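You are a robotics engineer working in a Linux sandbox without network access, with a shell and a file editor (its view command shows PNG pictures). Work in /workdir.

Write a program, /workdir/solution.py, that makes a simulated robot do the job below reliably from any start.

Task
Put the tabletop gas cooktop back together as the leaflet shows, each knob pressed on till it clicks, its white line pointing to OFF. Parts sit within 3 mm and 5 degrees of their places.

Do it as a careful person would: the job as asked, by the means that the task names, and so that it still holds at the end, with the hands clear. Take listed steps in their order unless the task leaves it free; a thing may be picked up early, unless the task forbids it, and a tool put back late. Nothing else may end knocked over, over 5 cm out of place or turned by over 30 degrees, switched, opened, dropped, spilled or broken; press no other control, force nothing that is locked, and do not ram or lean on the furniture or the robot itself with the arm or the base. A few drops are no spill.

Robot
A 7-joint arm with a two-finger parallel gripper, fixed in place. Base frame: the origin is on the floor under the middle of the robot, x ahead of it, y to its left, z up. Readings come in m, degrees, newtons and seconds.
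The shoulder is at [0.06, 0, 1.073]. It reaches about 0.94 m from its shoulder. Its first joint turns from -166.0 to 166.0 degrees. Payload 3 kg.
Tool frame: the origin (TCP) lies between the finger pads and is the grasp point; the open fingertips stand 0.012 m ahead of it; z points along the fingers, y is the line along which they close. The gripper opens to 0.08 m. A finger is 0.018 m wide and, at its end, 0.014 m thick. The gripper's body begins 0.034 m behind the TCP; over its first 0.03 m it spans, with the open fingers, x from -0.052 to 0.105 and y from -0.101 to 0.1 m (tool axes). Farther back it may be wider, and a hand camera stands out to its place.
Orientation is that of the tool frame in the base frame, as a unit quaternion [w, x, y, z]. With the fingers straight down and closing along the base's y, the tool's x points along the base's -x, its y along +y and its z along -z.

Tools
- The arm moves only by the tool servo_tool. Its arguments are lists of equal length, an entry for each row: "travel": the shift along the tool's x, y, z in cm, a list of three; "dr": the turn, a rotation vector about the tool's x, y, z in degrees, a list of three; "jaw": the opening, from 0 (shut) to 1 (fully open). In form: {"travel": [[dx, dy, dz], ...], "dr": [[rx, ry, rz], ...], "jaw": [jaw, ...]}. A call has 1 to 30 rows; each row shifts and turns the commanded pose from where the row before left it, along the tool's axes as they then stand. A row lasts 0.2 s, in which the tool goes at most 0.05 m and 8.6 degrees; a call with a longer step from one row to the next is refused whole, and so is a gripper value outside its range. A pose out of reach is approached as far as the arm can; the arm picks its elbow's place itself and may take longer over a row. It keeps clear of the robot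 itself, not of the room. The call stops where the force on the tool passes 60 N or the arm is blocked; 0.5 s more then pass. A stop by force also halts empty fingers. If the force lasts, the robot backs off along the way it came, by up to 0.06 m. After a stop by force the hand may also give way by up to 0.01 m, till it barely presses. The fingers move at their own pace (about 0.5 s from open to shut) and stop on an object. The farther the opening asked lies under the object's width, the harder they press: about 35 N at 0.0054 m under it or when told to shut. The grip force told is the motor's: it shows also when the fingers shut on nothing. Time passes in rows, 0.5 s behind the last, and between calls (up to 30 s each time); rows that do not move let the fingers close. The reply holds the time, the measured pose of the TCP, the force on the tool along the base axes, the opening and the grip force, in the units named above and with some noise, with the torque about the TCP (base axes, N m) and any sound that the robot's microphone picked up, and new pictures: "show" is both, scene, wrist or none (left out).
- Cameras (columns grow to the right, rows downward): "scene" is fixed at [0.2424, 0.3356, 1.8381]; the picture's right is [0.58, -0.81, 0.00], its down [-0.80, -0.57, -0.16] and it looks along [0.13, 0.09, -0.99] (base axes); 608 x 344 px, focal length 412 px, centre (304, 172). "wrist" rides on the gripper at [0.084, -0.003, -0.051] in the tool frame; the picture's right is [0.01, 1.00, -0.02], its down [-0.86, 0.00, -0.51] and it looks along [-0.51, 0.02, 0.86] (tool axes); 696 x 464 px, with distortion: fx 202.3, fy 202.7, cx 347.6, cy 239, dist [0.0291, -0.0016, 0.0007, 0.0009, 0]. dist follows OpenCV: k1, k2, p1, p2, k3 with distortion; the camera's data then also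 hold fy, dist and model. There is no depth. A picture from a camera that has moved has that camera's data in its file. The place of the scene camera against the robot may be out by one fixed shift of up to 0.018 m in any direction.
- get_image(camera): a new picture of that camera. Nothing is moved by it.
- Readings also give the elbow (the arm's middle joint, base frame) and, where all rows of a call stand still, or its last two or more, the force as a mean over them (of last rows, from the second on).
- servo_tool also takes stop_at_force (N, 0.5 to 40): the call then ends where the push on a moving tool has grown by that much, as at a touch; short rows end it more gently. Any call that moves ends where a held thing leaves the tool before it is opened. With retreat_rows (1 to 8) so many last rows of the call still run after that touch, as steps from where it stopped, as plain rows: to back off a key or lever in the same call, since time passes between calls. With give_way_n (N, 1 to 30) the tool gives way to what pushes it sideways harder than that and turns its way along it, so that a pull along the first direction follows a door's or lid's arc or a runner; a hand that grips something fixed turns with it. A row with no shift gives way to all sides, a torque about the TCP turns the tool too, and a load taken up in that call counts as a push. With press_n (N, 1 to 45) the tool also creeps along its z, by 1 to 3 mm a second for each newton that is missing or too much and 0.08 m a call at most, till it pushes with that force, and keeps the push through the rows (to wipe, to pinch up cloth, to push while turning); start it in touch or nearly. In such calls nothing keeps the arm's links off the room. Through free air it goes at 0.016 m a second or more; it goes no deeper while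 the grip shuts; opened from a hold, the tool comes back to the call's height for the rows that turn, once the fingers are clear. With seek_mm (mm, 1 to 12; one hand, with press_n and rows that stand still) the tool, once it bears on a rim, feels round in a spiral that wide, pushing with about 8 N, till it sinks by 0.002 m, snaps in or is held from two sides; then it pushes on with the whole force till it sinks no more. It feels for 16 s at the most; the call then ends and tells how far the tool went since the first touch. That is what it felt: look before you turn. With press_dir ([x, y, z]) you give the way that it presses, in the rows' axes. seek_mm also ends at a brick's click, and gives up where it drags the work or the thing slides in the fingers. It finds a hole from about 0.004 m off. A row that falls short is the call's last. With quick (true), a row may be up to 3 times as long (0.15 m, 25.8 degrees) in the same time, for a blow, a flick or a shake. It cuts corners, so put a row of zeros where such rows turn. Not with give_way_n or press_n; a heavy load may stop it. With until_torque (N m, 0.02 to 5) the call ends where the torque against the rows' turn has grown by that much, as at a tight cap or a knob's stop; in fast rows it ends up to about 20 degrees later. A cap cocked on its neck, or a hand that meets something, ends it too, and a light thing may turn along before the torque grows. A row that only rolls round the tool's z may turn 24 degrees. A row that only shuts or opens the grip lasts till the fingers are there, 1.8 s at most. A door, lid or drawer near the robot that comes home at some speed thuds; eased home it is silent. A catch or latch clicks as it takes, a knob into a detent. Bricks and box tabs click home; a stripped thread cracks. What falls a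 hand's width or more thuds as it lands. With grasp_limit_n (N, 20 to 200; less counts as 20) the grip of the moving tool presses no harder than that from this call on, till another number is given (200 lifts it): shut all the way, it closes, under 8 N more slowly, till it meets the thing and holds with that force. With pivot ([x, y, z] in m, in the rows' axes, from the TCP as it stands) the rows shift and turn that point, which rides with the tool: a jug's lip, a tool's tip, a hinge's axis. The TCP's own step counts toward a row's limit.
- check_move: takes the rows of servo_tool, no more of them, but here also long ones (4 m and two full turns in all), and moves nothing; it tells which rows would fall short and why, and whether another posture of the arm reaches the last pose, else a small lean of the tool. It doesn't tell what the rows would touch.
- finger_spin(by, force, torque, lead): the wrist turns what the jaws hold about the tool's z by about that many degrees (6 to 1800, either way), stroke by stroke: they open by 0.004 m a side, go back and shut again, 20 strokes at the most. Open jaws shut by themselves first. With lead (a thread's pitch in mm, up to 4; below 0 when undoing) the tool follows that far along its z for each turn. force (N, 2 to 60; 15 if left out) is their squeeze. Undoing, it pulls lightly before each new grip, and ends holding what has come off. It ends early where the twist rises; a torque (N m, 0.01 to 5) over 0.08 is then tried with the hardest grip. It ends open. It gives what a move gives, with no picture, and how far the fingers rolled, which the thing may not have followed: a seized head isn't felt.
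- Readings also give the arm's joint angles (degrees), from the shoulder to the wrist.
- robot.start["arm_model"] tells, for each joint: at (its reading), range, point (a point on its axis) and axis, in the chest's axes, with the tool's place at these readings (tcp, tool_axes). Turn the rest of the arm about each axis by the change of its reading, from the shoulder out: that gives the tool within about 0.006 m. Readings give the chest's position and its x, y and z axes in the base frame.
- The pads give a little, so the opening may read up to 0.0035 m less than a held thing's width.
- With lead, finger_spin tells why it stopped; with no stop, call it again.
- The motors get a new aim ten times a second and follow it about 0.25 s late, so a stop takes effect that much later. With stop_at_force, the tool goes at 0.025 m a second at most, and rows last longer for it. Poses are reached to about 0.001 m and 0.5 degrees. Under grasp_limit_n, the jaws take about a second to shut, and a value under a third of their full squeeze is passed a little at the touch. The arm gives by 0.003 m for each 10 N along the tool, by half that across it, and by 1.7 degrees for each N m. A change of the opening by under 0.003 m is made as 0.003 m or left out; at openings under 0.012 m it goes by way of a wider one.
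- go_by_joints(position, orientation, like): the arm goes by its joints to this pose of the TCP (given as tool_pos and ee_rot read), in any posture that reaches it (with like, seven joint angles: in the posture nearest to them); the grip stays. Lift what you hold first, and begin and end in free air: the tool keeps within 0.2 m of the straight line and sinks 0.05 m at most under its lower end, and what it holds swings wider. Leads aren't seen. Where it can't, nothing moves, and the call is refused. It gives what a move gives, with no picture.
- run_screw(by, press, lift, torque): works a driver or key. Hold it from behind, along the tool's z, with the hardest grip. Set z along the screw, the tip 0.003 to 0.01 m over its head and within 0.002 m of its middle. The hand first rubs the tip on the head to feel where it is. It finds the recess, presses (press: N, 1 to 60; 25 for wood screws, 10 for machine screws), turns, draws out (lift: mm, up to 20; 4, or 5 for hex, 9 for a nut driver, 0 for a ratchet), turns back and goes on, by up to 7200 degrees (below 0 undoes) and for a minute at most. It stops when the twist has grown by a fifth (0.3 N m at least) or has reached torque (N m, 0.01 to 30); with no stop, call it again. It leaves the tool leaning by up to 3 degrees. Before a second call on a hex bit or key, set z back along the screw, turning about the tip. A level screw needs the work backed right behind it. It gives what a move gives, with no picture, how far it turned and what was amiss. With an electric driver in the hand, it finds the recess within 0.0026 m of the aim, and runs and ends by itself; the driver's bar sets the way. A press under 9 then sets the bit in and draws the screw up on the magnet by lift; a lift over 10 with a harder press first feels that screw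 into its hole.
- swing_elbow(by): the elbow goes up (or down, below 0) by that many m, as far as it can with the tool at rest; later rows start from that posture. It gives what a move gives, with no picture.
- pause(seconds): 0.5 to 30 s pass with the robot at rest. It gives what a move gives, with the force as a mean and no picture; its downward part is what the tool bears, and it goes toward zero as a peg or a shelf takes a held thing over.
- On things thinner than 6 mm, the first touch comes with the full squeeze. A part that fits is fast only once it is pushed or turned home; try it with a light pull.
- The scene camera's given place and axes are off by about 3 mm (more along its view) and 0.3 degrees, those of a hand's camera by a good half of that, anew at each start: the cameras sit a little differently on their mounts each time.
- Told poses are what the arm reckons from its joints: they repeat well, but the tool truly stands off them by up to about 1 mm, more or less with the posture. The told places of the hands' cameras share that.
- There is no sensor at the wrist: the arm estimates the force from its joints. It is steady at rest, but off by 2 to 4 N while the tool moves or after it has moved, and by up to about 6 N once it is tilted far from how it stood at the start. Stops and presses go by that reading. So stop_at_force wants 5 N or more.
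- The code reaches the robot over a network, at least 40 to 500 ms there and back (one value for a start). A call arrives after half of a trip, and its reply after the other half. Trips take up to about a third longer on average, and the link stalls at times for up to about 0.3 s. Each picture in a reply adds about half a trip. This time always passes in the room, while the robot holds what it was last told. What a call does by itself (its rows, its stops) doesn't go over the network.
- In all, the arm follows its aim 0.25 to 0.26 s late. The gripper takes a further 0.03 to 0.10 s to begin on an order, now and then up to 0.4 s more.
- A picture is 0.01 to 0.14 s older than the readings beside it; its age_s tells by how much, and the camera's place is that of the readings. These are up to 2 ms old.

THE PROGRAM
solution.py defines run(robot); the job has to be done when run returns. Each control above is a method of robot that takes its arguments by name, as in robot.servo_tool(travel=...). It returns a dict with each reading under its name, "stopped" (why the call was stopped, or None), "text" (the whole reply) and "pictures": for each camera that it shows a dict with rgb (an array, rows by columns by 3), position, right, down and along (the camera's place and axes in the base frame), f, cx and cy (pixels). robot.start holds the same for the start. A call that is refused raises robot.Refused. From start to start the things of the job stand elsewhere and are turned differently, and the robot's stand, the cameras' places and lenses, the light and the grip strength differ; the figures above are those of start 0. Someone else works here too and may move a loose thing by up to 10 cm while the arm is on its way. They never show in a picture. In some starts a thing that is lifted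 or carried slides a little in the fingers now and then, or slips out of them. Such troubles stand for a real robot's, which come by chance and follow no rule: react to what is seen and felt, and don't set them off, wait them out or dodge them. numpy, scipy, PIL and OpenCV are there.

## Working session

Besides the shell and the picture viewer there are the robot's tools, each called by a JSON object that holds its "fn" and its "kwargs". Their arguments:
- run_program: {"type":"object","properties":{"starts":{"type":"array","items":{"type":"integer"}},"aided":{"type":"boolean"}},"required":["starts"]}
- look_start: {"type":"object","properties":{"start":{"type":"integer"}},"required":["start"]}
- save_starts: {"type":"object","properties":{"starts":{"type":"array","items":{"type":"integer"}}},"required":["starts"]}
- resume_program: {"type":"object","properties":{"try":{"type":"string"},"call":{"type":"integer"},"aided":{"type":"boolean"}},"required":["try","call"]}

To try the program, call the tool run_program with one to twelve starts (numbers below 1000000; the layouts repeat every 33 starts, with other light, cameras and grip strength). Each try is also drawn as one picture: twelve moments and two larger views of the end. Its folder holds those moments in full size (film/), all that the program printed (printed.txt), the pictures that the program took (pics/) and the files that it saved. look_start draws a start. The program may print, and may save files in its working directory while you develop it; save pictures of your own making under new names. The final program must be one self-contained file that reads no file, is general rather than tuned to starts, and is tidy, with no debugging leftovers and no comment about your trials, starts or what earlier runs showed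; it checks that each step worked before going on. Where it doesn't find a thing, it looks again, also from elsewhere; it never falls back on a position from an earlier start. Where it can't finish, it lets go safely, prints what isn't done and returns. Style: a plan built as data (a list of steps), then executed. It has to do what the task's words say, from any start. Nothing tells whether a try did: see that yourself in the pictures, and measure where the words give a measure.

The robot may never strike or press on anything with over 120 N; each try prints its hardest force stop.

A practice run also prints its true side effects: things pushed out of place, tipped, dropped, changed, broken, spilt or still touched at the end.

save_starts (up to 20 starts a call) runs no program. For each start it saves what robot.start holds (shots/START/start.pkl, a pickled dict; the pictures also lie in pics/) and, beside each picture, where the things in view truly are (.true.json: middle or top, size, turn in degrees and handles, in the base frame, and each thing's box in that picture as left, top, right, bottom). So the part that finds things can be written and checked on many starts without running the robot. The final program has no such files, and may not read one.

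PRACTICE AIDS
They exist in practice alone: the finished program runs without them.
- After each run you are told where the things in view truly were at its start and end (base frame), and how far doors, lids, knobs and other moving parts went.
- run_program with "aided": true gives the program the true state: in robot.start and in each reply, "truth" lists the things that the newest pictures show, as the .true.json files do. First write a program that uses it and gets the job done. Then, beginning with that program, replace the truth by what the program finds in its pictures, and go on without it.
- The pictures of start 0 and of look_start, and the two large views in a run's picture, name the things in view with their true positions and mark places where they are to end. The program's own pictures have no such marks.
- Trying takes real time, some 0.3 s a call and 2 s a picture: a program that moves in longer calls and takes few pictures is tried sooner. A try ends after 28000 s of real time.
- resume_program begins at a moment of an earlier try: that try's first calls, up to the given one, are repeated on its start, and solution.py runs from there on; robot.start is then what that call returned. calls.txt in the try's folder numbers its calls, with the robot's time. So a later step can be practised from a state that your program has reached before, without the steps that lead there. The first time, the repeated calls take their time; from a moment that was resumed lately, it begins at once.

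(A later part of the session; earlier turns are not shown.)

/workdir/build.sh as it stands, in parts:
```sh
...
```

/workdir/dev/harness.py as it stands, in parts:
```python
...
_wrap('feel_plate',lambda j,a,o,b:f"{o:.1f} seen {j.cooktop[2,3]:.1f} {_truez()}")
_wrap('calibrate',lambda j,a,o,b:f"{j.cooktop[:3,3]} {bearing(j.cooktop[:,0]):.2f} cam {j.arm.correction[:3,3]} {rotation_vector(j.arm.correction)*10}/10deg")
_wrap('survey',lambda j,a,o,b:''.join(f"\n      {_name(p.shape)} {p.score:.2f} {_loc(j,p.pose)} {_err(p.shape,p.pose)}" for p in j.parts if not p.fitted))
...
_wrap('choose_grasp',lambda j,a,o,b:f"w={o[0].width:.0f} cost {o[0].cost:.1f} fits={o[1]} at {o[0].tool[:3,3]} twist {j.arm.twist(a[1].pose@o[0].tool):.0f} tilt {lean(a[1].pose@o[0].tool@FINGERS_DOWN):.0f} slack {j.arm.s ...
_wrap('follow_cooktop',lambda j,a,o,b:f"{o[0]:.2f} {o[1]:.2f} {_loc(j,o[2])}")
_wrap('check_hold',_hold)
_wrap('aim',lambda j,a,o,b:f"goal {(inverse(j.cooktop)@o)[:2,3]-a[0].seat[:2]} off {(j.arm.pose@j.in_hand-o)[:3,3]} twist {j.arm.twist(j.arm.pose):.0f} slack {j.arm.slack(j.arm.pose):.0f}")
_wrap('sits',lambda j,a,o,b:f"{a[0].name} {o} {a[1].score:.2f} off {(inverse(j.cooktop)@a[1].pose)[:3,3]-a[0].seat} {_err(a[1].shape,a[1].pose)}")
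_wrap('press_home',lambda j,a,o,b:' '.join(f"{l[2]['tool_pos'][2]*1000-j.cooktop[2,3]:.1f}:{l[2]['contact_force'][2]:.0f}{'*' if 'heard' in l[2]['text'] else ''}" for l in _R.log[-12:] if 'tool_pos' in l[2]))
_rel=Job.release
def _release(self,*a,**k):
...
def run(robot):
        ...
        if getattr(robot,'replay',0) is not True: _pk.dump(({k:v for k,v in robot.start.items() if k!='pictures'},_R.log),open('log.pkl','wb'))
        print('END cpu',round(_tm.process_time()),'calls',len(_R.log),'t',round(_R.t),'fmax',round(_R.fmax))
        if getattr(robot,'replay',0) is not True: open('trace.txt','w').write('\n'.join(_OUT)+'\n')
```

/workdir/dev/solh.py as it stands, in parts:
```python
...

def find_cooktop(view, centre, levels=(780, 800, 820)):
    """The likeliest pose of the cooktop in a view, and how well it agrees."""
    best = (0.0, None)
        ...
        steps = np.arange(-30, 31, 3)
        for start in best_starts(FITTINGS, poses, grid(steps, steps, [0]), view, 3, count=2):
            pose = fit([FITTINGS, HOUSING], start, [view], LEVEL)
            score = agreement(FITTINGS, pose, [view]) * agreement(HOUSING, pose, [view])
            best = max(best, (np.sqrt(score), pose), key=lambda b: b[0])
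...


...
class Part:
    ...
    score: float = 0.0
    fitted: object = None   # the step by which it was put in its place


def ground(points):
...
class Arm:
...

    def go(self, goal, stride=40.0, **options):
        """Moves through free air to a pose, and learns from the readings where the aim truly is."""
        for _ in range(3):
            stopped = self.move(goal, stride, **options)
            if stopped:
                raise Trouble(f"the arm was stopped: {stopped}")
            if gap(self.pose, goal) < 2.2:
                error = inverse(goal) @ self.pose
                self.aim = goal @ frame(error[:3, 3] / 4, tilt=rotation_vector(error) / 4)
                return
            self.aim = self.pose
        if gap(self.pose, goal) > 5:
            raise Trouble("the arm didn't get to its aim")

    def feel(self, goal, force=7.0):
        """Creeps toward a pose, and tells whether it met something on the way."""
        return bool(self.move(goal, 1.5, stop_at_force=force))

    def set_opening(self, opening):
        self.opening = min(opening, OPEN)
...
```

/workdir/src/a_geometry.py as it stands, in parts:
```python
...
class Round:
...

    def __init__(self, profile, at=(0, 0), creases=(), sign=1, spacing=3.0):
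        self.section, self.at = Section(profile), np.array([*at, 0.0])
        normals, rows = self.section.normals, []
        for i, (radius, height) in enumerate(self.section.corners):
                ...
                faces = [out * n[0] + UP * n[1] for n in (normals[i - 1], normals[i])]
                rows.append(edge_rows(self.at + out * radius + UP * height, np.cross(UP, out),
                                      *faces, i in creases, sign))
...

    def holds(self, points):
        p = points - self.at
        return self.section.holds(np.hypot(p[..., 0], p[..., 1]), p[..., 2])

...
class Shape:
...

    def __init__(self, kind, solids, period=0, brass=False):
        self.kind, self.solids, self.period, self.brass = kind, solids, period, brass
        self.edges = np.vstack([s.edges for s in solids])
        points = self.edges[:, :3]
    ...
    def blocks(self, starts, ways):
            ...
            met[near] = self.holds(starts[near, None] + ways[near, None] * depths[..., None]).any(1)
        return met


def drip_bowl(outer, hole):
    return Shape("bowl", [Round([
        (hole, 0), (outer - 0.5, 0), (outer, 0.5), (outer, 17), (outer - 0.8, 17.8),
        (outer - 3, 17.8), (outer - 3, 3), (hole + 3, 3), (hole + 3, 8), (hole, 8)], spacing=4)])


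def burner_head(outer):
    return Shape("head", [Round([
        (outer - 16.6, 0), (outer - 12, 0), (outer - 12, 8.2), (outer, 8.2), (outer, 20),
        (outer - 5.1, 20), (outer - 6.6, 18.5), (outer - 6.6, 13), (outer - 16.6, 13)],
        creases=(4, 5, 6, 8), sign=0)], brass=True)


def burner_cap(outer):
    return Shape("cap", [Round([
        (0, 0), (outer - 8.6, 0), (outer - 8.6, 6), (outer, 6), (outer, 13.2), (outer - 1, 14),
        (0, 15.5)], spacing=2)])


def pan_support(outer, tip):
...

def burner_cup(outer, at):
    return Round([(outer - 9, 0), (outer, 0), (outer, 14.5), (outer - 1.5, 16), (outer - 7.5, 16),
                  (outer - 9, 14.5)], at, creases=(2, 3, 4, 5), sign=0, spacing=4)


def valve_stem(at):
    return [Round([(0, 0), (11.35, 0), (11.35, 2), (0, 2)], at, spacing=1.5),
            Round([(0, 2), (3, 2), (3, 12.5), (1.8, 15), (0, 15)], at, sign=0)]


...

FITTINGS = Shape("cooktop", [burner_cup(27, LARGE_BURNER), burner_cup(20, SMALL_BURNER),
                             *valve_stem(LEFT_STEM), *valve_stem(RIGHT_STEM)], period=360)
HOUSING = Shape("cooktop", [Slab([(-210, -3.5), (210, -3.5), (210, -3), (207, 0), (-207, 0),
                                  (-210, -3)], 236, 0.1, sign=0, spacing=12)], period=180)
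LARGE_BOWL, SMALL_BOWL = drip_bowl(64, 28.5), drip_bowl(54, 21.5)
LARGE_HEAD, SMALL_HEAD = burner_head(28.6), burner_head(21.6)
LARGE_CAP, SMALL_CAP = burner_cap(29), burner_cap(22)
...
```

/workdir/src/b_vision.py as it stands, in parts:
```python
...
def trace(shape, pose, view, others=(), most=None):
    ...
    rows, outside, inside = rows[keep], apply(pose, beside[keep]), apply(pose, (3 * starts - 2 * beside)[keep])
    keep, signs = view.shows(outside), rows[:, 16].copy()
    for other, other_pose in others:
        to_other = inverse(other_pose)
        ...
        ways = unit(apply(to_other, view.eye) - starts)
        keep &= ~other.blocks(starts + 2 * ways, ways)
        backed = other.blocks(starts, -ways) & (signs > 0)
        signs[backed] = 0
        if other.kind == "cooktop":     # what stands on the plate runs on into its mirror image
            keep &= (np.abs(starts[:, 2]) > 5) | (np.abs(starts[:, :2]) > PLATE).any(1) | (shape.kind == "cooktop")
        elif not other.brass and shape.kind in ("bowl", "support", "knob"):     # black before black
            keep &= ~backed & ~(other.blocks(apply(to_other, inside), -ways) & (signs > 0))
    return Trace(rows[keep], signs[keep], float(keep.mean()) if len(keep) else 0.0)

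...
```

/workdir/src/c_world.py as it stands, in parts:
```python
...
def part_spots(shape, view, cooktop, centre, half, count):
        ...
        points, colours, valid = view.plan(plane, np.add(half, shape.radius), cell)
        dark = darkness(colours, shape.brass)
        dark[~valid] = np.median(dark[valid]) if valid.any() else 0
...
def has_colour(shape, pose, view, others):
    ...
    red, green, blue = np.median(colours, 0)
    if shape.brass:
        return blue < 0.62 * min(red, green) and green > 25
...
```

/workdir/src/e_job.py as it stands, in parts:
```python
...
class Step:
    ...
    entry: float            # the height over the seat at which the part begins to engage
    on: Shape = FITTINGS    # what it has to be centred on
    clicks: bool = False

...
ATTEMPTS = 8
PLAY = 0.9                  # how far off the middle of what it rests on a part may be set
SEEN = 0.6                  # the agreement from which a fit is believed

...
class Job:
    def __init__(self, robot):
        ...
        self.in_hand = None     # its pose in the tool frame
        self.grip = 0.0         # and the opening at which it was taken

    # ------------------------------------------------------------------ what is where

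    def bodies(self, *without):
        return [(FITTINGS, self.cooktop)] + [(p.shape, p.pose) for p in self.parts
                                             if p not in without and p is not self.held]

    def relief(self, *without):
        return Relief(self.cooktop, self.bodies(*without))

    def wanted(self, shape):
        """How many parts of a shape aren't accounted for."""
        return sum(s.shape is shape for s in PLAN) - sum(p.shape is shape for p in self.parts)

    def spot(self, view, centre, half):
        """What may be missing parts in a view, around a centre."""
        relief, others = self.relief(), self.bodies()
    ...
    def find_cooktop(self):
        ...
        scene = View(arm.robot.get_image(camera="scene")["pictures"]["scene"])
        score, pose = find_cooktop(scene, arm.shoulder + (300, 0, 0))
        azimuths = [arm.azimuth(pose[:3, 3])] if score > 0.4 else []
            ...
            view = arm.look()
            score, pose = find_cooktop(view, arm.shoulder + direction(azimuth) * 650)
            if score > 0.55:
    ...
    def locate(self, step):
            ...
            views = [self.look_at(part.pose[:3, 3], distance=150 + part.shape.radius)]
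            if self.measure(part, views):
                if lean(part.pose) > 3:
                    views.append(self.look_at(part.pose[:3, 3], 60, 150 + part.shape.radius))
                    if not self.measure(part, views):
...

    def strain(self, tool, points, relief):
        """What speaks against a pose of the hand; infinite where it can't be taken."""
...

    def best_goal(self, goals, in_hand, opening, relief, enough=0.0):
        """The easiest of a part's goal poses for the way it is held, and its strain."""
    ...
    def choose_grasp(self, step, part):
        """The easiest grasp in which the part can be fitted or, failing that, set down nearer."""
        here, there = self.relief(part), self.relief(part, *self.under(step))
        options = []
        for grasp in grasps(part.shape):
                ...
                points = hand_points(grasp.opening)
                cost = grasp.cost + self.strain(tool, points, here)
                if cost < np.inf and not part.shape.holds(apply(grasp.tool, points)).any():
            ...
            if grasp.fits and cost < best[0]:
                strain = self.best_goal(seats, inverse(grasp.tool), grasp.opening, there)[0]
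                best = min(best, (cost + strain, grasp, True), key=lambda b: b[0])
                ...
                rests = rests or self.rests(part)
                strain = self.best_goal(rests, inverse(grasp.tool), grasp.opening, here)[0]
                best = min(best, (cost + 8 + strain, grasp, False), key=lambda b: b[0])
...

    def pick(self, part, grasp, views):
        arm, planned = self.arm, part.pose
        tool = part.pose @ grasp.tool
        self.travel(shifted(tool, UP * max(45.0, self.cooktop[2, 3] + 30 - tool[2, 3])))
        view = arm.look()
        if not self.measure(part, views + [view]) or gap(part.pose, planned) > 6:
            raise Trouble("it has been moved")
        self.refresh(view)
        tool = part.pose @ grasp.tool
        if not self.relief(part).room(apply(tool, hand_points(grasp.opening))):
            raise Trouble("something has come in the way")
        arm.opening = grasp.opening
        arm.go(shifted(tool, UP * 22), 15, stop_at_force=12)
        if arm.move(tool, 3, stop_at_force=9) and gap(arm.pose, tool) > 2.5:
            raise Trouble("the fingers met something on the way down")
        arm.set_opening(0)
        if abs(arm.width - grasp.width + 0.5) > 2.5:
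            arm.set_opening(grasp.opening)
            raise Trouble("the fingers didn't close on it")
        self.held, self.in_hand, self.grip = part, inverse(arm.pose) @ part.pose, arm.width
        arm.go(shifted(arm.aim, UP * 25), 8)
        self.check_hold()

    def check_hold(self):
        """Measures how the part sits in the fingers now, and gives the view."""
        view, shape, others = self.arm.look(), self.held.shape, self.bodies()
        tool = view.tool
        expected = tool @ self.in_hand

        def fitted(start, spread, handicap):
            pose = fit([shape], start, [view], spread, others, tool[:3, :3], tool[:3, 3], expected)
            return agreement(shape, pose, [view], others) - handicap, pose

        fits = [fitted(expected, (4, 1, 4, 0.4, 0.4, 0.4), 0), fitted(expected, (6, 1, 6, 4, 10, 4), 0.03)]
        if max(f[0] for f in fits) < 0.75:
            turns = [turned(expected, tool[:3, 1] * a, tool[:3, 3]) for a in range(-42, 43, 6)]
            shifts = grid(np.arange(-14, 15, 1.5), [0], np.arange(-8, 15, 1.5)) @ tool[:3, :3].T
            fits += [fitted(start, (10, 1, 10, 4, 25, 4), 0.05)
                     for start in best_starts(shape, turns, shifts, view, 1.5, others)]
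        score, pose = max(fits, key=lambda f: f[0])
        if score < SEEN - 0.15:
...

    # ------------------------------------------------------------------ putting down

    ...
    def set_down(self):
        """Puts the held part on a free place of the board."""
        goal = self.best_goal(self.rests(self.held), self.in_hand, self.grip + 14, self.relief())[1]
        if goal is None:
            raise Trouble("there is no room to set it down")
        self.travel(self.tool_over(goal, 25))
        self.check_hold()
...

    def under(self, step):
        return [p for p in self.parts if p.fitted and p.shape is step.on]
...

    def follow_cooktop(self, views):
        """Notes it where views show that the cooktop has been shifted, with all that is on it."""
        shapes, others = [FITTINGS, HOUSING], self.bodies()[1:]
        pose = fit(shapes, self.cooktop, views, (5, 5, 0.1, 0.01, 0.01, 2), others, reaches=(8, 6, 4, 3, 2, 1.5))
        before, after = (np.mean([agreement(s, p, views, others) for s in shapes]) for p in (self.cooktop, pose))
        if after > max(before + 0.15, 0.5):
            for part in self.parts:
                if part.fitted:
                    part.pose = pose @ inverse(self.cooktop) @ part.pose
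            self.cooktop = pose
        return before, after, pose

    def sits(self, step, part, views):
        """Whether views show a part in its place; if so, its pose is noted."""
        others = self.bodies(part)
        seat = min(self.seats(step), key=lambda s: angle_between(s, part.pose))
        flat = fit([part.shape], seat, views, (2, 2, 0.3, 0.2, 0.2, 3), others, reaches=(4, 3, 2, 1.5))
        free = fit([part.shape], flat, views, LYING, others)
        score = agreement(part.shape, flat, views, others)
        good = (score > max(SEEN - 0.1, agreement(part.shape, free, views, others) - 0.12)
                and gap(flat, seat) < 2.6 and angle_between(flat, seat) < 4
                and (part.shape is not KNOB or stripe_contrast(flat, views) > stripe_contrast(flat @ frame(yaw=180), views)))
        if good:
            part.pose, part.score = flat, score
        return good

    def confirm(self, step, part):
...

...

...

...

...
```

```bash
cd /workdir && cp -r src dev/src_v1 && python - <<'E'
import re
def sub(path,old,new,cnt=1):
    s=open(path).read(); assert s.count(old)>=1,(path,old); 
    if cnt==1: assert s.count(old)==1,(path,old,s.count(old))
    open(path,'w').write(s.replace(old,new))
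A='src/a_geometry.py'
sub(A,'''    def __init__(self, kind, solids, period=0, brass=False):
        self.kind, self.solids, self.period, self.brass = kind, solids, period, brass
''','''    def __init__(self, kind, solids, period=0, colour="black"):
        self.kind, self.solids, self.period, self.colour = kind, solids, period, colour
''')
sub(A,'''        return met


def drip_bowl''','''        return met


class Assembly:
    """Shapes that move as one with the cooktop, as (shape, pose) pairs in its frame."""
    colour, middle = "steel", np.zeros(3)

    def __init__(self, members):
        self.members, edges = members, []
        for shape, pose in members:
            rows = shape.edges.copy()
            rows[:, :15] = (rows[:, :15].reshape(-1, 5, 3) @ pose[:3, :3].T).reshape(-1, 15)
            rows[:, :3] += pose[:3, 3]
            edges.append(rows[(rows[:, 2] > MIRRORED) | (shape.kind == "fitting")])
        self.kind, self.edges = "fitting", np.vstack(edges)

    def blocks(self, starts, ways):
        return np.any([shape.blocks(apply(inverse(pose), starts), ways @ pose[:3, :3])
                       for shape, pose in self.members], 0)


def drip_bowl''')
sub(A,'sign=0)], brass=True)','sign=0)], colour="brass")')
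sub(A,'''        (0, 15.5)], spacing=2)])''','''        (0, 15.5)], spacing=2)], colour="dark")''')
sub(A,'''def burner_cup(outer, at):
    return Round([(outer - 9, 0), (outer, 0), (outer, 14.5), (outer - 1.5, 16), (outer - 7.5, 16),
                  (outer - 9, 14.5)], at, creases=(2, 3, 4, 5), sign=0, spacing=4)


def valve_stem(at):
    return [Round([(0, 0), (11.35, 0), (11.35, 2), (0, 2)], at, spacing=1.5),
            Round([(0, 2), (3, 2), (3, 12.5), (1.8, 15), (0, 15)], at, sign=0)]
''','''def burner_cup(outer):
    return Shape("fitting", [Round([
        (outer - 9, 0), (outer, 0), (outer, 14.5), (outer - 1.5, 16), (outer - 7.5, 16),
        (outer - 9, 14.5)], creases=(2, 3, 4, 5), sign=0, spacing=4)], colour="steel")
''')
sub(A,'''
FITTINGS = Shape("cooktop", [burner_cup(27, LARGE_BURNER), burner_cup(20, SMALL_BURNER),
                             *valve_stem(LEFT_STEM), *valve_stem(RIGHT_STEM)], period=360)
HOUSING = Shape("cooktop", [Slab([(-210, -3.5), (210, -3.5), (210, -3), (207, 0), (-207, 0),
                                  (-210, -3)], 236, 0.1, sign=0, spacing=12)], period=180)
''','''MIRRORED = 5.0      # up to this height, what stands on the plate runs on into its mirror image

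HOUSING = Shape("fitting", [Slab([(-210, -3.5), (210, -3.5), (210, -3), (207, 0), (-207, 0),
                                  (-210, -3)], 236, 0.1, sign=0, spacing=12)], colour="steel")
COLLAR = Shape("fitting", [Round([(0, 0), (11.35, 0), (11.35, 2), (0, 2)], spacing=1.5)])
STEM = Shape("fitting", [Round([(0, 2), (3, 2), (3, 12.5), (1.8, 15), (0, 15)], sign=0)], colour="steel")
FITTINGS = Assembly([(shape, frame((*at, 0))) for shape, at in [
    (burner_cup(27), LARGE_BURNER), (burner_cup(20), SMALL_BURNER),
    *itertools.product((COLLAR, STEM), (LEFT_STEM, RIGHT_STEM))]])
''')
sub(A,'''    def __init__(self, profile, at=(0, 0), creases=(), sign=1, spacing=3.0):
        self.section, self.at = Section(profile), np.array([*at, 0.0])
''','''    def __init__(self, profile, creases=(), sign=1, spacing=3.0):
        self.section = Section(profile)
''')
sub(A,'edge_rows(self.at + out * radius','edge_rows(out * radius')
sub(A,'''        p = points - self.at
        return self.section.holds(np.hypot(p[..., 0], p[..., 1]), p[..., 2])''','''        return self.section.holds(np.hypot(points[..., 0], points[..., 1]), points[..., 2])''')
B='src/b_vision.py'
sub(B,'''        keep &= ~other.blocks(starts + 2 * ways, ways)
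        backed = other.blocks(starts, -ways) & (signs > 0)
        signs[backed] = 0
        if other.kind == "cooktop":     # what stands on the plate runs on into its mirror image
            keep &= (np.abs(starts[:, 2]) > 5) | (np.abs(starts[:, :2]) > PLATE).any(1) | (shape.kind == "cooktop")
        elif not other.brass and shape.kind in ("bowl", "support", "knob"):     # black before black
            keep &= ~backed & ~(other.blocks(apply(to_other, inside), -ways) & (signs > 0))
''','''        if other is HOUSING:
            if shape.kind != "fitting":
                keep &= (np.abs(starts) > (*PLATE, MIRRORED)).any(1)
            continue
        keep &= ~other.blocks(starts + 2 * ways, ways)
        backed = other.blocks(starts, -ways) & outline
        signs[backed] = 0
        if shape.colour == "black" and other.colour in ("black", "dark"):
            keep &= ~backed & ~(other.blocks(apply(to_other, inside), -ways) & outline)
''')
sub(B,'''    keep, signs = view.shows(outside), rows[:, 16].copy()
''','''    keep, signs, outline = view.shows(outside), rows[:, 16].copy(), rows[:, 16] > 0
''')
C='src/c_world.py'
sub(C,'darkness(colours, shape.brass)','darkness(colours, shape.colour == "brass")')
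sub(C,'    if shape.brass:','    if shape.colour == "brass":')
E
grep -n "brass" src/*.py | head -20
```

```text
src/a_geometry.py:243:        creases=(4, 5, 6, 8), sign=0)], colour="brass")
src/c_world.py:65:def darkness(colours, brass):
src/c_world.py:66:    """How much like the black, or the brass, parts colours are."""
src/c_world.py:67:    if brass:
src/c_world.py:86:        dark = darkness(colours, shape.colour == "brass")
src/c_world.py:96:    """Whether the inside of the shape's outline is brass or black, as the shape is."""
src/c_world.py:103:    if shape.colour == "brass":
```

```bash
cd /workdir && cat > dev/ed.py <<'E'
def sub(path,old,new):
    path='/workdir/src/'+{'a':'a_geometry','b':'b_vision','c':'c_world','d':'d_arm','e':'e_job'}[path]+'.py' if len(path)==1 else path
    s=open(path).read(); assert s.count(old)==1,(path,old,s.count(old))
    open(path,'w').write(s.replace(old,new))
def between(path,a,b,new):
    path='/workdir/src/'+{'a':'a_geometry','b':'b_vision','c':'c_world','d':'d_arm','e':'e_job'}[path]+'.py' if len(path)==1 else path
    s=open(path).read(); assert s.count(a)==1,(a,s.count(a)); i=s.index(a); j=s.index(b,i+1) if b else len(s)
    open(path,'w').write(s[:i]+new+s[j:])
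E
python - <<'E'
import sys; sys.path.insert(0,'dev')
from ed import *
sub('b','''            if shape.kind != "fitting":
                keep &= (np.abs(starts) > (*PLATE, MIRRORED)).any(1)
            continue
''','''            on_plate = (np.abs(starts - ways * starts[:, 2:] / ways[:, 2:])[:, :2] < PLATE).all(1)
            keep &= ~on_plate | (starts[:, 2] > MIRRORED) | (shape.kind == "fitting")
            continue
''')
sub('b','''def find_cooktop(view, centre, levels=(780, 800, 820)):
    """The likeliest pose of the cooktop in a view, and how well it agrees."""''','''def find_cooktop(view, centre, assembly, levels=(780, 800, 820)):
    """The likeliest pose of the cooktop, with the assembly on it, and how well a view agrees."""''')
sub('b','''best_starts(FITTINGS, poses, grid(steps, steps, [0]), view, 3, count=2):
            pose = fit([FITTINGS, HOUSING], start, [view], LEVEL)
            score = agreement(FITTINGS, pose, [view])''','''best_starts(assembly, poses, grid(steps, steps, [0]), view, 3, count=2):
            pose = fit([assembly, HOUSING], start, [view], LEVEL)
            score = agreement(assembly, pose, [view])''')
sub('c','''    fitted: object = None   # the step by which it was put in its place
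''','''    fitted: object = None   # the step by which it was put in its place
    placings: int = 0       # how often it has been let go there
''')
between('d','    def go(self','    def feel(','''    def go(self, goal, stride=40.0, **options):
        """Moves through free air to a pose."""
        for _ in range(3):
            stopped = self.move(goal, stride, **options)
            if stopped:
                raise Trouble(f"the arm was stopped: {stopped}")
            if gap(self.pose, goal) < 2.2:
                self.trim(0.25)
                return
            self.trim(1)
        if gap(self.pose, goal) > 5:
            raise Trouble("the arm didn't get to its aim")

    def trim(self, share):
        """Makes later moves allow for a share of what the tool now stands off its aim."""
        error = inverse(self.aim) @ self.pose
        self.aim = self.aim @ frame(error[:3, 3] * share, tilt=rotation_vector(error) * share)

''')
sub('e','''    on: Shape = FITTINGS    # what it has to be centred on
''','')
s=open('src/e_job.py').read()
import re
s=re.sub(r', on=\w+\)',')',s)
s=s.replace('PLAY = 0.9                  # how far off the middle of what it rests on a part may be set\n','')
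open('src/e_job.py','w').write(s)
between('e','    def bodies(','    def wanted(','''    def bodies(self, *without):
        """The cooktop and the parts that lie on it or about it, as (shape, pose) pairs."""
        fixed = [(shape, self.cooktop @ pose) for shape, pose in [(HOUSING, frame()), *FITTINGS.members]]
        return fixed + [(p.shape, p.pose) for p in self.parts if p not in without and p is not self.held]

    def relief(self, *without):
        return Relief(self.cooktop, self.bodies(*without))

    def assembly(self):
        return Assembly(FITTINGS.members + [(p.shape, inverse(self.cooktop) @ p.pose)
                                            for p in self.parts if p.fitted])

''')
sub('e','find_cooktop(scene, arm.shoulder + (300, 0, 0))','find_cooktop(scene, arm.shoulder + (300, 0, 0), FITTINGS)')
sub('e','find_cooktop(view, arm.shoulder + direction(azimuth) * 650)','find_cooktop(view, arm.shoulder + direction(azimuth) * 650, FITTINGS)')
sub('e','''        here, there = self.relief(part), self.relief(part, *self.under(step))
        options = []''','''        relief, options = self.relief(part), []''')
s=open('src/e_job.py').read()
s=s.replace('points, here)','points, relief)').replace('grasp.opening, there)','grasp.opening, relief)').replace('grasp.opening, here)','grasp.opening, relief)').replace(', relief, enough=0.0)',', relief)')
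open('src/e_job.py','w').write(s)
sub('e','''            if self.measure(part, views):
                if lean''','''            if self.measure(part, views):
                self.refresh(views[0])
                if lean''')
between('e','    def pick(self','    # ------------------------------------------------------------------ putting down','''    def pick(self, part, grasp, views):
        """Takes a part, after a last look from just above it."""
        arm, planned = self.arm, part.pose
        arm.opening = grasp.opening
        self.travel(shifted(part.pose @ grasp.tool, UP * 28))
        view = arm.look()
        if not self.measure(part, views + [view]) or gap(part.pose, planned) > 6:
            raise Trouble("it has been moved")
        self.refresh(view)
        tool = part.pose @ grasp.tool
        if not self.relief(part).room(apply(tool, hand_points(grasp.opening))):
            raise Trouble("something has come in the way")
        arm.go(shifted(tool, UP * 22), 15, stop_at_force=12)
        if arm.move(tool, 3, stop_at_force=9) and gap(arm.pose, tool) > 2.5:
            raise Trouble("the fingers met something on the way down")
        arm.set_opening(0)
        if abs(arm.width - grasp.width + 0.5) > 2.5:
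            arm.set_opening(grasp.opening)
            raise Trouble("the fingers didn't close on it")
        self.held, self.grip = part, arm.width
        self.in_hand = self.as_taken = inverse(arm.pose) @ part.pose
        arm.go(shifted(arm.aim, UP * 25), 8)
        self.check_hold()

    def check_hold(self):
        """Measures how the part sits in the fingers now, and gives the view."""
        view, shape, others = self.arm.look(), self.held.shape, self.bodies()
        tool = view.tool
        expected = tool @ self.in_hand
        unturned = turned(expected, rotation_vector(tool @ self.as_taken @ inverse(expected)), tool[:3, 3])
        doubt = 0.03 if shape.kind in ("bowl", "support") else 0.15     # only their weight turns them

        def fitted(start, spread, handicap):
            pose = fit([shape], start, [view], spread, others, tool[:3, :3], tool[:3, 3])
            return agreement(shape, pose, [view], others) - handicap, pose

        fits = [fitted(unturned, (4, 1, 4, 0.4, 0.4, 0.4), 0), fitted(expected, (6, 1, 6, 4, 10, 4), doubt)]
        shifts = grid(np.arange(-14, 15, 1.5), [0], np.arange(-8, 15, 1.5)) @ tool[:3, :3].T
        if max(f[0] for f in fits) < 0.75:
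            fits += [fitted(start, (4, 1, 4, 0.4, 0.4, 0.4), 0.03)
                     for start in best_starts(shape, [unturned], shifts, view, 1.5, others)]
        if max(f[0] for f in fits) < 0.75:
            turns = [turned(unturned, tool[:3, 1] * a, tool[:3, 3]) for a in range(-42, 43, 6)]
            fits += [fitted(start, (6, 1, 6, 4, 10, 4), 2 * doubt)
                     for start in best_starts(shape, turns, shifts, view, 1.5, others)]
        score, pose = max(fits, key=lambda f: f[0])
        if score > SEEN - 0.2:
            self.in_hand = inverse(tool) @ pose
        return view

''')
between('e','    def under(self','    # ------------------------------------------------------------------ the steps','''    def follow_cooktop(self, views):
        """Brings the cooktop, with all that is fitted on it, to where views show it."""
        others = [(p.shape, views[0].tool @ self.in_hand if p is self.held else p.pose)
                  for p in self.parts if not p.fitted]
        pose = fit([self.assembly(), HOUSING], self.cooktop, views, (3, 3, 0.01, 0.01, 0.01, 0.5), others)
        for part in self.parts:
            if part.fitted:
                part.pose = pose @ inverse(self.cooktop) @ part.pose
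        self.cooktop = pose

    def place(self, step):
        """Brings the held part over its seat, lowers it in and lets go."""
        arm = self.arm
        goal = self.best_goal(self.seats(step), self.in_hand, self.grip + 14, self.relief())[1]
        if goal is None:
            raise Trouble("it can't be fitted as it is held")
        seat = inverse(self.cooktop) @ goal
        self.travel(self.tool_over(goal, step.entry + 22))
        self.follow_cooktop([self.check_hold()])
        for _ in range(4):
            arm.go(self.tool_over(self.cooktop @ seat, step.entry + 5), 8, stop_at_force=12)
            self.follow_cooktop([self.check_hold()])
            goal = self.cooktop @ seat
            if self.miss(goal)[0] < 2:
                arm.go(self.tool_over(goal, step.entry + 2), 4, stop_at_force=12)
                if self.press_home(goal) if step.clicks else self.lower(goal):
                    self.held.placings += 1
                    self.release()
                    return
        raise Trouble("it doesn't go into its seat")

    def lower(self, goal):
        """Lowers the held part till it all but rests, centres it, and tells whether it went in."""
        for _ in range(5):
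            self.arm.feel(self.tool_over(goal, 0.7))
            beside, over = self.miss(goal)
            if over > 3 or beside < 0.5:
                break
            self.arm.trim(0.6)
        return over <= 3

    def press_home(self, goal):
        """Puts the held knob on its stem and presses, a little harder each time, till it clicks."""
        arm, clicks, free = self.arm, self.arm.clicks, self.arm.push
        arm.feel(self.tool_over(goal, 0))
        if self.miss(goal)[1] > 5:
            arm.servo([arm.aim] * 3, press_n=10, seek_mm=3)
            arm.trim(1)
        while self.miss(goal)[1] < 5 and arm.clicks == clicks and arm.push - free < 50 and gap(arm.aim, arm.pose) < 40:
            if arm.move(shifted(arm.aim, -UP * (3 if arm.push - free < 38 else 1.5)), 1.6):
                break
        arm.move(shifted(arm.aim, UP * (arm.pose - arm.aim)[2, 3]), 5)
        return arm.clicks > clicks or self.miss(goal)[1] < 5 and arm.feel(shifted(arm.aim, UP * 8), 6)

    def sits(self, step, part, views):
        """Whether views show a part in its place; if so, its pose is noted."""
        others = self.bodies(part)
        seat = min(self.seats(step), key=lambda s: angle_between(s, part.pose))
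        flat = fit([part.shape], seat, views, (2, 2, 0.1, 0.1, 0.1, 3), others, reaches=(4, 3, 2, 1.5))
        free = fit([part.shape], flat, views, LYING, others)
        score = agreement(part.shape, flat, views, others)
        good = (score > max(SEEN - 0.1, agreement(part.shape, free, views, others) - 0.12)
                and gap(flat, seat) < 2.6 and angle_between(flat, seat) < 4
                and (part.shape is not KNOB or stripe_contrast(flat, views) > stripe_contrast(flat @ frame(yaw=180), views)))
        if good:
            part.pose, part.score = flat, score
        return good

    def confirm(self, step, part):
        """Looks whether a part that was let go sits in its place, from another side if in doubt."""
        seat, views = apply(self.cooktop, step.seat), []
        for turn in (0, 60):
            views.append(self.look_at(seat, turn, 140 + part.shape.radius))
            self.follow_cooktop(views)
            if self.sits(step, part, views):
                part.fitted = step
                return
        raise Trouble("it doesn't sit in its place")

''')
sub('e','''        self.grip = 0.0         # and the opening at which it was taken
''','''        self.as_taken = None    # that pose when the fingers closed
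        self.grip = 0.0         # and their opening then
''')
between('e','    def install(self','    def recover(','''    def install(self, step):
        """Takes a part and fits it, setting it down on the way where it needs a better grasp."""
        for _ in range(3):
            if self.held:
                self.set_down()
            part, views = self.locate(step)
            grasp, fits = self.choose_grasp(step, part)
            self.pick(part, grasp, views)
            if fits:
                self.place(step)
                self.confirm(step, part)
                return
        raise Trouble("no grasp lets it be fitted")

''')
sub('e','''        goal = self.best_goal(self.rests(self.held), self.in_hand, self.grip + 14, self.relief())[1]
        if goal is None:
            raise Trouble("there is no room to set it down")
''','''        goal = self.best_goal(self.rests(self.held), self.in_hand, self.grip + 14, self.relief())[1]
        goal = self.held.pose if goal is None else goal
''')
sub('e','"""Puts the held part on a free place of the board."""','"""Puts the held part on a free place of the board, or else back where it was."""')
H='/workdir/dev/harness.py'
sub(H,'''_wrap('follow_cooktop',lambda j,a,o,b:f"{o[0]:.2f} {o[1]:.2f} {_loc(j,o[2])}")''','''def _fc(j,a,o,b):
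    l=inverse(_R.ct0)@j.cooktop; oth=[(p.shape,a[0][0].tool@j.in_hand if p is j.held else p.pose) for p in j.parts if not p.fitted]
    return f"{agreement(j.assembly(),j.cooktop,a[0],oth):.2f} {agreement(HOUSING,j.cooktop,a[0],oth):.2f} vs cal {l[:3,3]} yaw {bearing(l[:,0]):.2f}"
_wrap('follow_cooktop',_fc)''')
between(H,"_wrap('aim'","_wrap('sits'",'''_wrap('lower',lambda j,a,o,b:f"{o} "+' '.join(str((np.array(l[2]['tool_pos'])*1000-j.tool_over(a[0],0)[:3,3])) for l in _R.log[-6:] if l[1].get('stop_at_force')==7))
''')
sub(H,'''_wrap('calibrate',lambda j,a,o,b:f"''','''_wrap('calibrate',lambda j,a,o,b:setattr(_R,'ct0',j.cooktop) or f"''')
sub(H,'''_rel=Job.release''','''_CASES=[]
_look=Arm.look
def _look2(self):
    import sys
    v=_look(self); j=_R.job; f=sys._getframe(1); st=[]
    while f: st.append(f.f_code.co_name); f=f.f_back
    if j is not None and j.cooktop is not None:
        _CASES.append(dict(call=len(_R.log),stack=[n for n in st if n not in('g',)][:5],cooktop=j.cooktop,parts=[(_name(p.shape),p.pose,p.fitted and p.fitted.name,p is j.held) for p in j.parts],in_hand=j.in_hand,as_taken=j.as_taken,grip=j.grip,correction=self.correction,camera=self.camera,reading={k:v for k,v in self.reading.items() if k!='pictures'},truth=_R.truth))
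    return v
Arm.look=_look2
_rel=Job.release''')
sub(H,'''        print('END cpu\'''','''        if getattr(robot,'replay',0) is not True: _pk.dump(_CASES,open('cases.pkl','wb'))
        print('END cpu\'''')
E
./build.sh && cd dev && python -c "
import solh
print(len(solh.FITTINGS.edges))"
```

```text
614
```

{"fn": "run_program", "kwargs": {"starts": [1,4,10,11], "aided": true}}

```text
start 1: the program ran to its end; ended at 400 s after 275 calls; force stops 0; side effects: none; picture: runs/012_start1/film.png
truly, at the start (base frame, m): large drip bowl middle [0.574, 0.509, 0.76], turned -80.0 degrees; large burner head middle [0.523, 0.333, 0.761], turned -12.0 degrees; large burner cap middle [0.605, 0.126, 0.758], turned -26.0 degrees; large pan support middle [0.747, 0.549, 0.777], turned -80.0 degrees; small drip bowl middle [0.682, -0.246, 0.76], turned -70.0 degrees; small burner head middle [0.602, 0.038, 0.761], turned 104.0 degrees; small burner cap middle [0.565, 0.252, 0.758], turned -114.0 degrees; small pan support middle [0.916, -0.176, 0.777], turned -124.0 degrees; cooktop knob middle [0.569, 0.624, 0.764], turned -72.0 degrees; cooktop knob middle [0.708, -0.149, 0.764], turned 111.0 degrees
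truly, at the end (base frame, m): large drip bowl middle [0.77, 0.332, 0.81], turned -84.0 degrees; large burner head middle [0.523, 0.333, 0.761], turned -12.0 degrees; large burner cap middle [0.605, 0.126, 0.758], turned -26.0 degrees; large pan support middle [0.747, 0.549, 0.777], turned -80.0 degrees; small drip bowl middle [0.809, 0.117, 0.81], turned -30.0 degrees; small burner head middle [0.602, 0.038, 0.761], turned 104.0 degrees; small burner cap middle [0.565, 0.252, 0.758], turned -114.0 degrees; small pan support middle [0.916, -0.176, 0.777], turned -124.0 degrees; cooktop knob middle [0.569, 0.624, 0.764], turned -72.0 degrees; cooktop knob middle [0.708, -0.149, 0.764], turned 111.0 degrees; tabletop gas cooktop middle [0.763, 0.225, 0.784], turned -80.0 degrees; cooktop board middle [0.718, 0.214, 0.747], turned -80.0 degrees; cooktop leaflet middle [1.036, 0.269, 0.875], turned -87.0 degrees
FINAL BAD 1.1/-1 0.7/-0 247.5/-58 221.1/-58 265.0/-72 279.0/-72 217.3/-51/y-0 311.4/-50/y-44 382.8/-53/y8 315.0/-53/y-169 clicks 0
END cpu 28 calls 275 t 399 fmax 5

start 4: the program ran to its end; ended at 428 s after 354 calls; force stops 0; side effects: none; picture: runs/012_start4/film.png
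truly, at the start (base frame, m): large drip bowl middle [0.494, 0.497, 0.766], turned -79.0 degrees; large burner head middle [0.502, 0.313, 0.767], turned 23.0 degrees; large burner cap middle [0.526, 0.134, 0.764], turned -153.0 degrees; large pan support middle [0.666, 0.54, 0.783], turned -79.0 degrees; small drip bowl middle [0.595, -0.129, 0.766], turned 58.0 degrees; small burner head middle [0.538, 0.008, 0.767], turned 150.0 degrees; small burner cap middle [0.505, 0.219, 0.764], turned 60.0 degrees; small pan support middle [0.809, -0.205, 0.783], turned -158.0 degrees; cooktop knob middle [0.516, 0.621, 0.77], turned -11.0 degrees; cooktop knob middle [0.65, -0.267, 0.766], turned 101.0 degrees
truly, at the end (base frame, m): large drip bowl middle [0.695, 0.321, 0.816], turned -110.0 degrees; large burner head middle [0.696, 0.321, 0.824], turned 109.0 degrees; large burner cap middle [0.696, 0.321, 0.835], turned -142.0 degrees; large pan support middle [0.696, 0.32, 0.833], turned -80.0 degrees; small drip bowl middle [0.736, 0.105, 0.816], turned 68.0 degrees; small burner head middle [0.736, 0.105, 0.824], turned 161.0 degrees; small burner cap middle [0.737, 0.105, 0.835], turned 56.0 degrees; small pan support middle [0.738, 0.105, 0.833], turned -169.0 degrees; cooktop knob middle [0.59, 0.24, 0.822], turned -79.0 degrees; cooktop knob middle [0.607, 0.152, 0.822], turned -79.0 degrees; tabletop gas cooktop middle [0.689, 0.213, 0.79], turned -79.0 degrees; cooktop board middle [0.644, 0.205, 0.753], turned -79.0 degrees; cooktop leaflet middle [0.95, 0.248, 0.881], turned -78.0 degrees
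FINAL BAD 1.9/-1 3.5/-1 1.0/-1 3.5/-1 1.0/-1 2.5/-1 1.2/-1/y-1 1.5/-1/y-0 2.9/-1/y-0 3.4/-1/y-0 clicks 2
END cpu 31 calls 354 t 428 fmax 46

start 10: the program ran to its end; ended at 279 s after 141 calls; force stops 0; side effects: hob head small is still touched; picture: runs/012_start10/film.png
truly, at the start (base frame, m): large drip bowl middle [0.371, 0.671, 0.763], turned -57.0 degrees; large burner head middle [0.527, 0.33, 0.764], turned -124.0 degrees; large burner cap middle [0.415, 0.516, 0.762], turned 3.0 degrees; large pan support middle [0.514, 0.776, 0.78], turned -57.0 degrees; small drip bowl middle [0.672, 0.158, 0.763], turned -55.0 degrees; small burner head middle [0.593, 0.28, 0.764], turned 4.0 degrees; small burner cap middle [0.466, 0.452, 0.762], turned -152.0 degrees; small pan support middle [0.911, 0.278, 0.78], turned -155.0 degrees; cooktop knob middle [0.285, 0.751, 0.767], turned 137.0 degrees; cooktop knob middle [0.755, 0.256, 0.767], turned 89.0 degrees
truly, at the end (base frame, m): large drip bowl middle [0.625, 0.582, 0.813], turned -55.0 degrees; large burner head middle [0.625, 0.581, 0.821], turned -107.0 degrees; large burner cap middle [0.415, 0.516, 0.762], turned 3.0 degrees; large pan support middle [0.514, 0.776, 0.78], turned -57.0 degrees; small drip bowl middle [0.745, 0.398, 0.813], turned -52.0 degrees; small burner head middle [0.574, 0.403, 1.023], turned 6.0 degrees; small burner cap middle [0.466, 0.452, 0.762], turned -152.0 degrees; small pan support middle [0.911, 0.278, 0.78], turned -155.0 degrees; cooktop knob middle [0.285, 0.751, 0.767], turned 137.0 degrees; cooktop knob middle [0.755, 0.256, 0.767], turned 89.0 degrees; tabletop gas cooktop middle [0.661, 0.48, 0.787], turned -57.0 degrees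; cooktop board middle [0.62, 0.458, 0.75], turned -57.0 degrees
FINAL BAD 0.7/0 1.2/0 1.5/0 170.0/202/t1 219.7/-70 283.2/-70 222.9/-50/y0 205.5/-50/y-8 289.4/-52/y146 201.4/-52/y146 clicks 0
END cpu 42 calls 141 t 278 fmax 4

start 11: the program ran to its end; ended at 427 s after 292 calls; force stops 0; side effects: none; picture: runs/012_start11/film.png
truly, at the start (base frame, m): large drip bowl middle [0.476, 0.475, 0.762], turned -79.0 degrees; large burner head middle [0.482, 0.117, 0.763], turned -156.0 degrees; large burner cap middle [0.453, 0.327, 0.761], turned -27.0 degrees; large pan support middle [0.648, 0.518, 0.779], turned -79.0 degrees; small drip bowl middle [0.551, -0.161, 0.762], turned -110.0 degrees; small burner head middle [0.533, -0.008, 0.763], turned 71.0 degrees; small burner cap middle [0.48, 0.231, 0.761], turned 46.0 degrees; small pan support middle [0.82, -0.136, 0.779], turned 124.0 degrees; cooktop knob middle [0.506, 0.592, 0.766], turned -82.0 degrees; cooktop knob middle [0.61, -0.271, 0.766], turned 168.0 degrees; tabletop gas cooktop middle [0.67, 0.192, 0.786], turned -79.0 degrees; cooktop board middle [0.625, 0.183, 0.749], turned -79.0 degrees
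truly, at the end (base frame, m): large drip bowl middle [0.676, 0.299, 0.812], turned -128.0 degrees; large burner head middle [0.677, 0.3, 0.82], turned -67.0 degrees; large burner cap middle [0.677, 0.299, 0.832], turned -32.0 degrees; large pan support middle [0.677, 0.299, 0.829], turned -79.0 degrees; small drip bowl middle [0.718, 0.084, 0.812], turned -85.0 degrees; small burner head middle [0.718, 0.084, 0.82], turned 67.0 degrees; small burner cap middle [0.717, 0.084, 0.832], turned 42.0 degrees; small pan support middle [0.718, 0.084, 0.829], turned 101.0 degrees; cooktop knob middle [0.572, 0.219, 0.818], turned -79.0 degrees; cooktop knob middle [0.589, 0.13, 0.818], turned -80.0 degrees; tabletop gas cooktop middle [0.671, 0.192, 0.786], turned -79.0 degrees; cooktop board middle [0.626, 0.183, 0.749], turned -79.0 degrees; cooktop leaflet middle [0.958, 0.217, 0.878], turned -87.0 degrees
FINAL OK 0.2/-0 2.0/-0 1.2/-0 2.0/-0 0.8/1 1.4/0 0.8/-0/y0 2.0/-0/y0 1.0/-1/y0 1.4/-1/y-1 clicks 2
END cpu 34 calls 292 t 426 fmax 41
```

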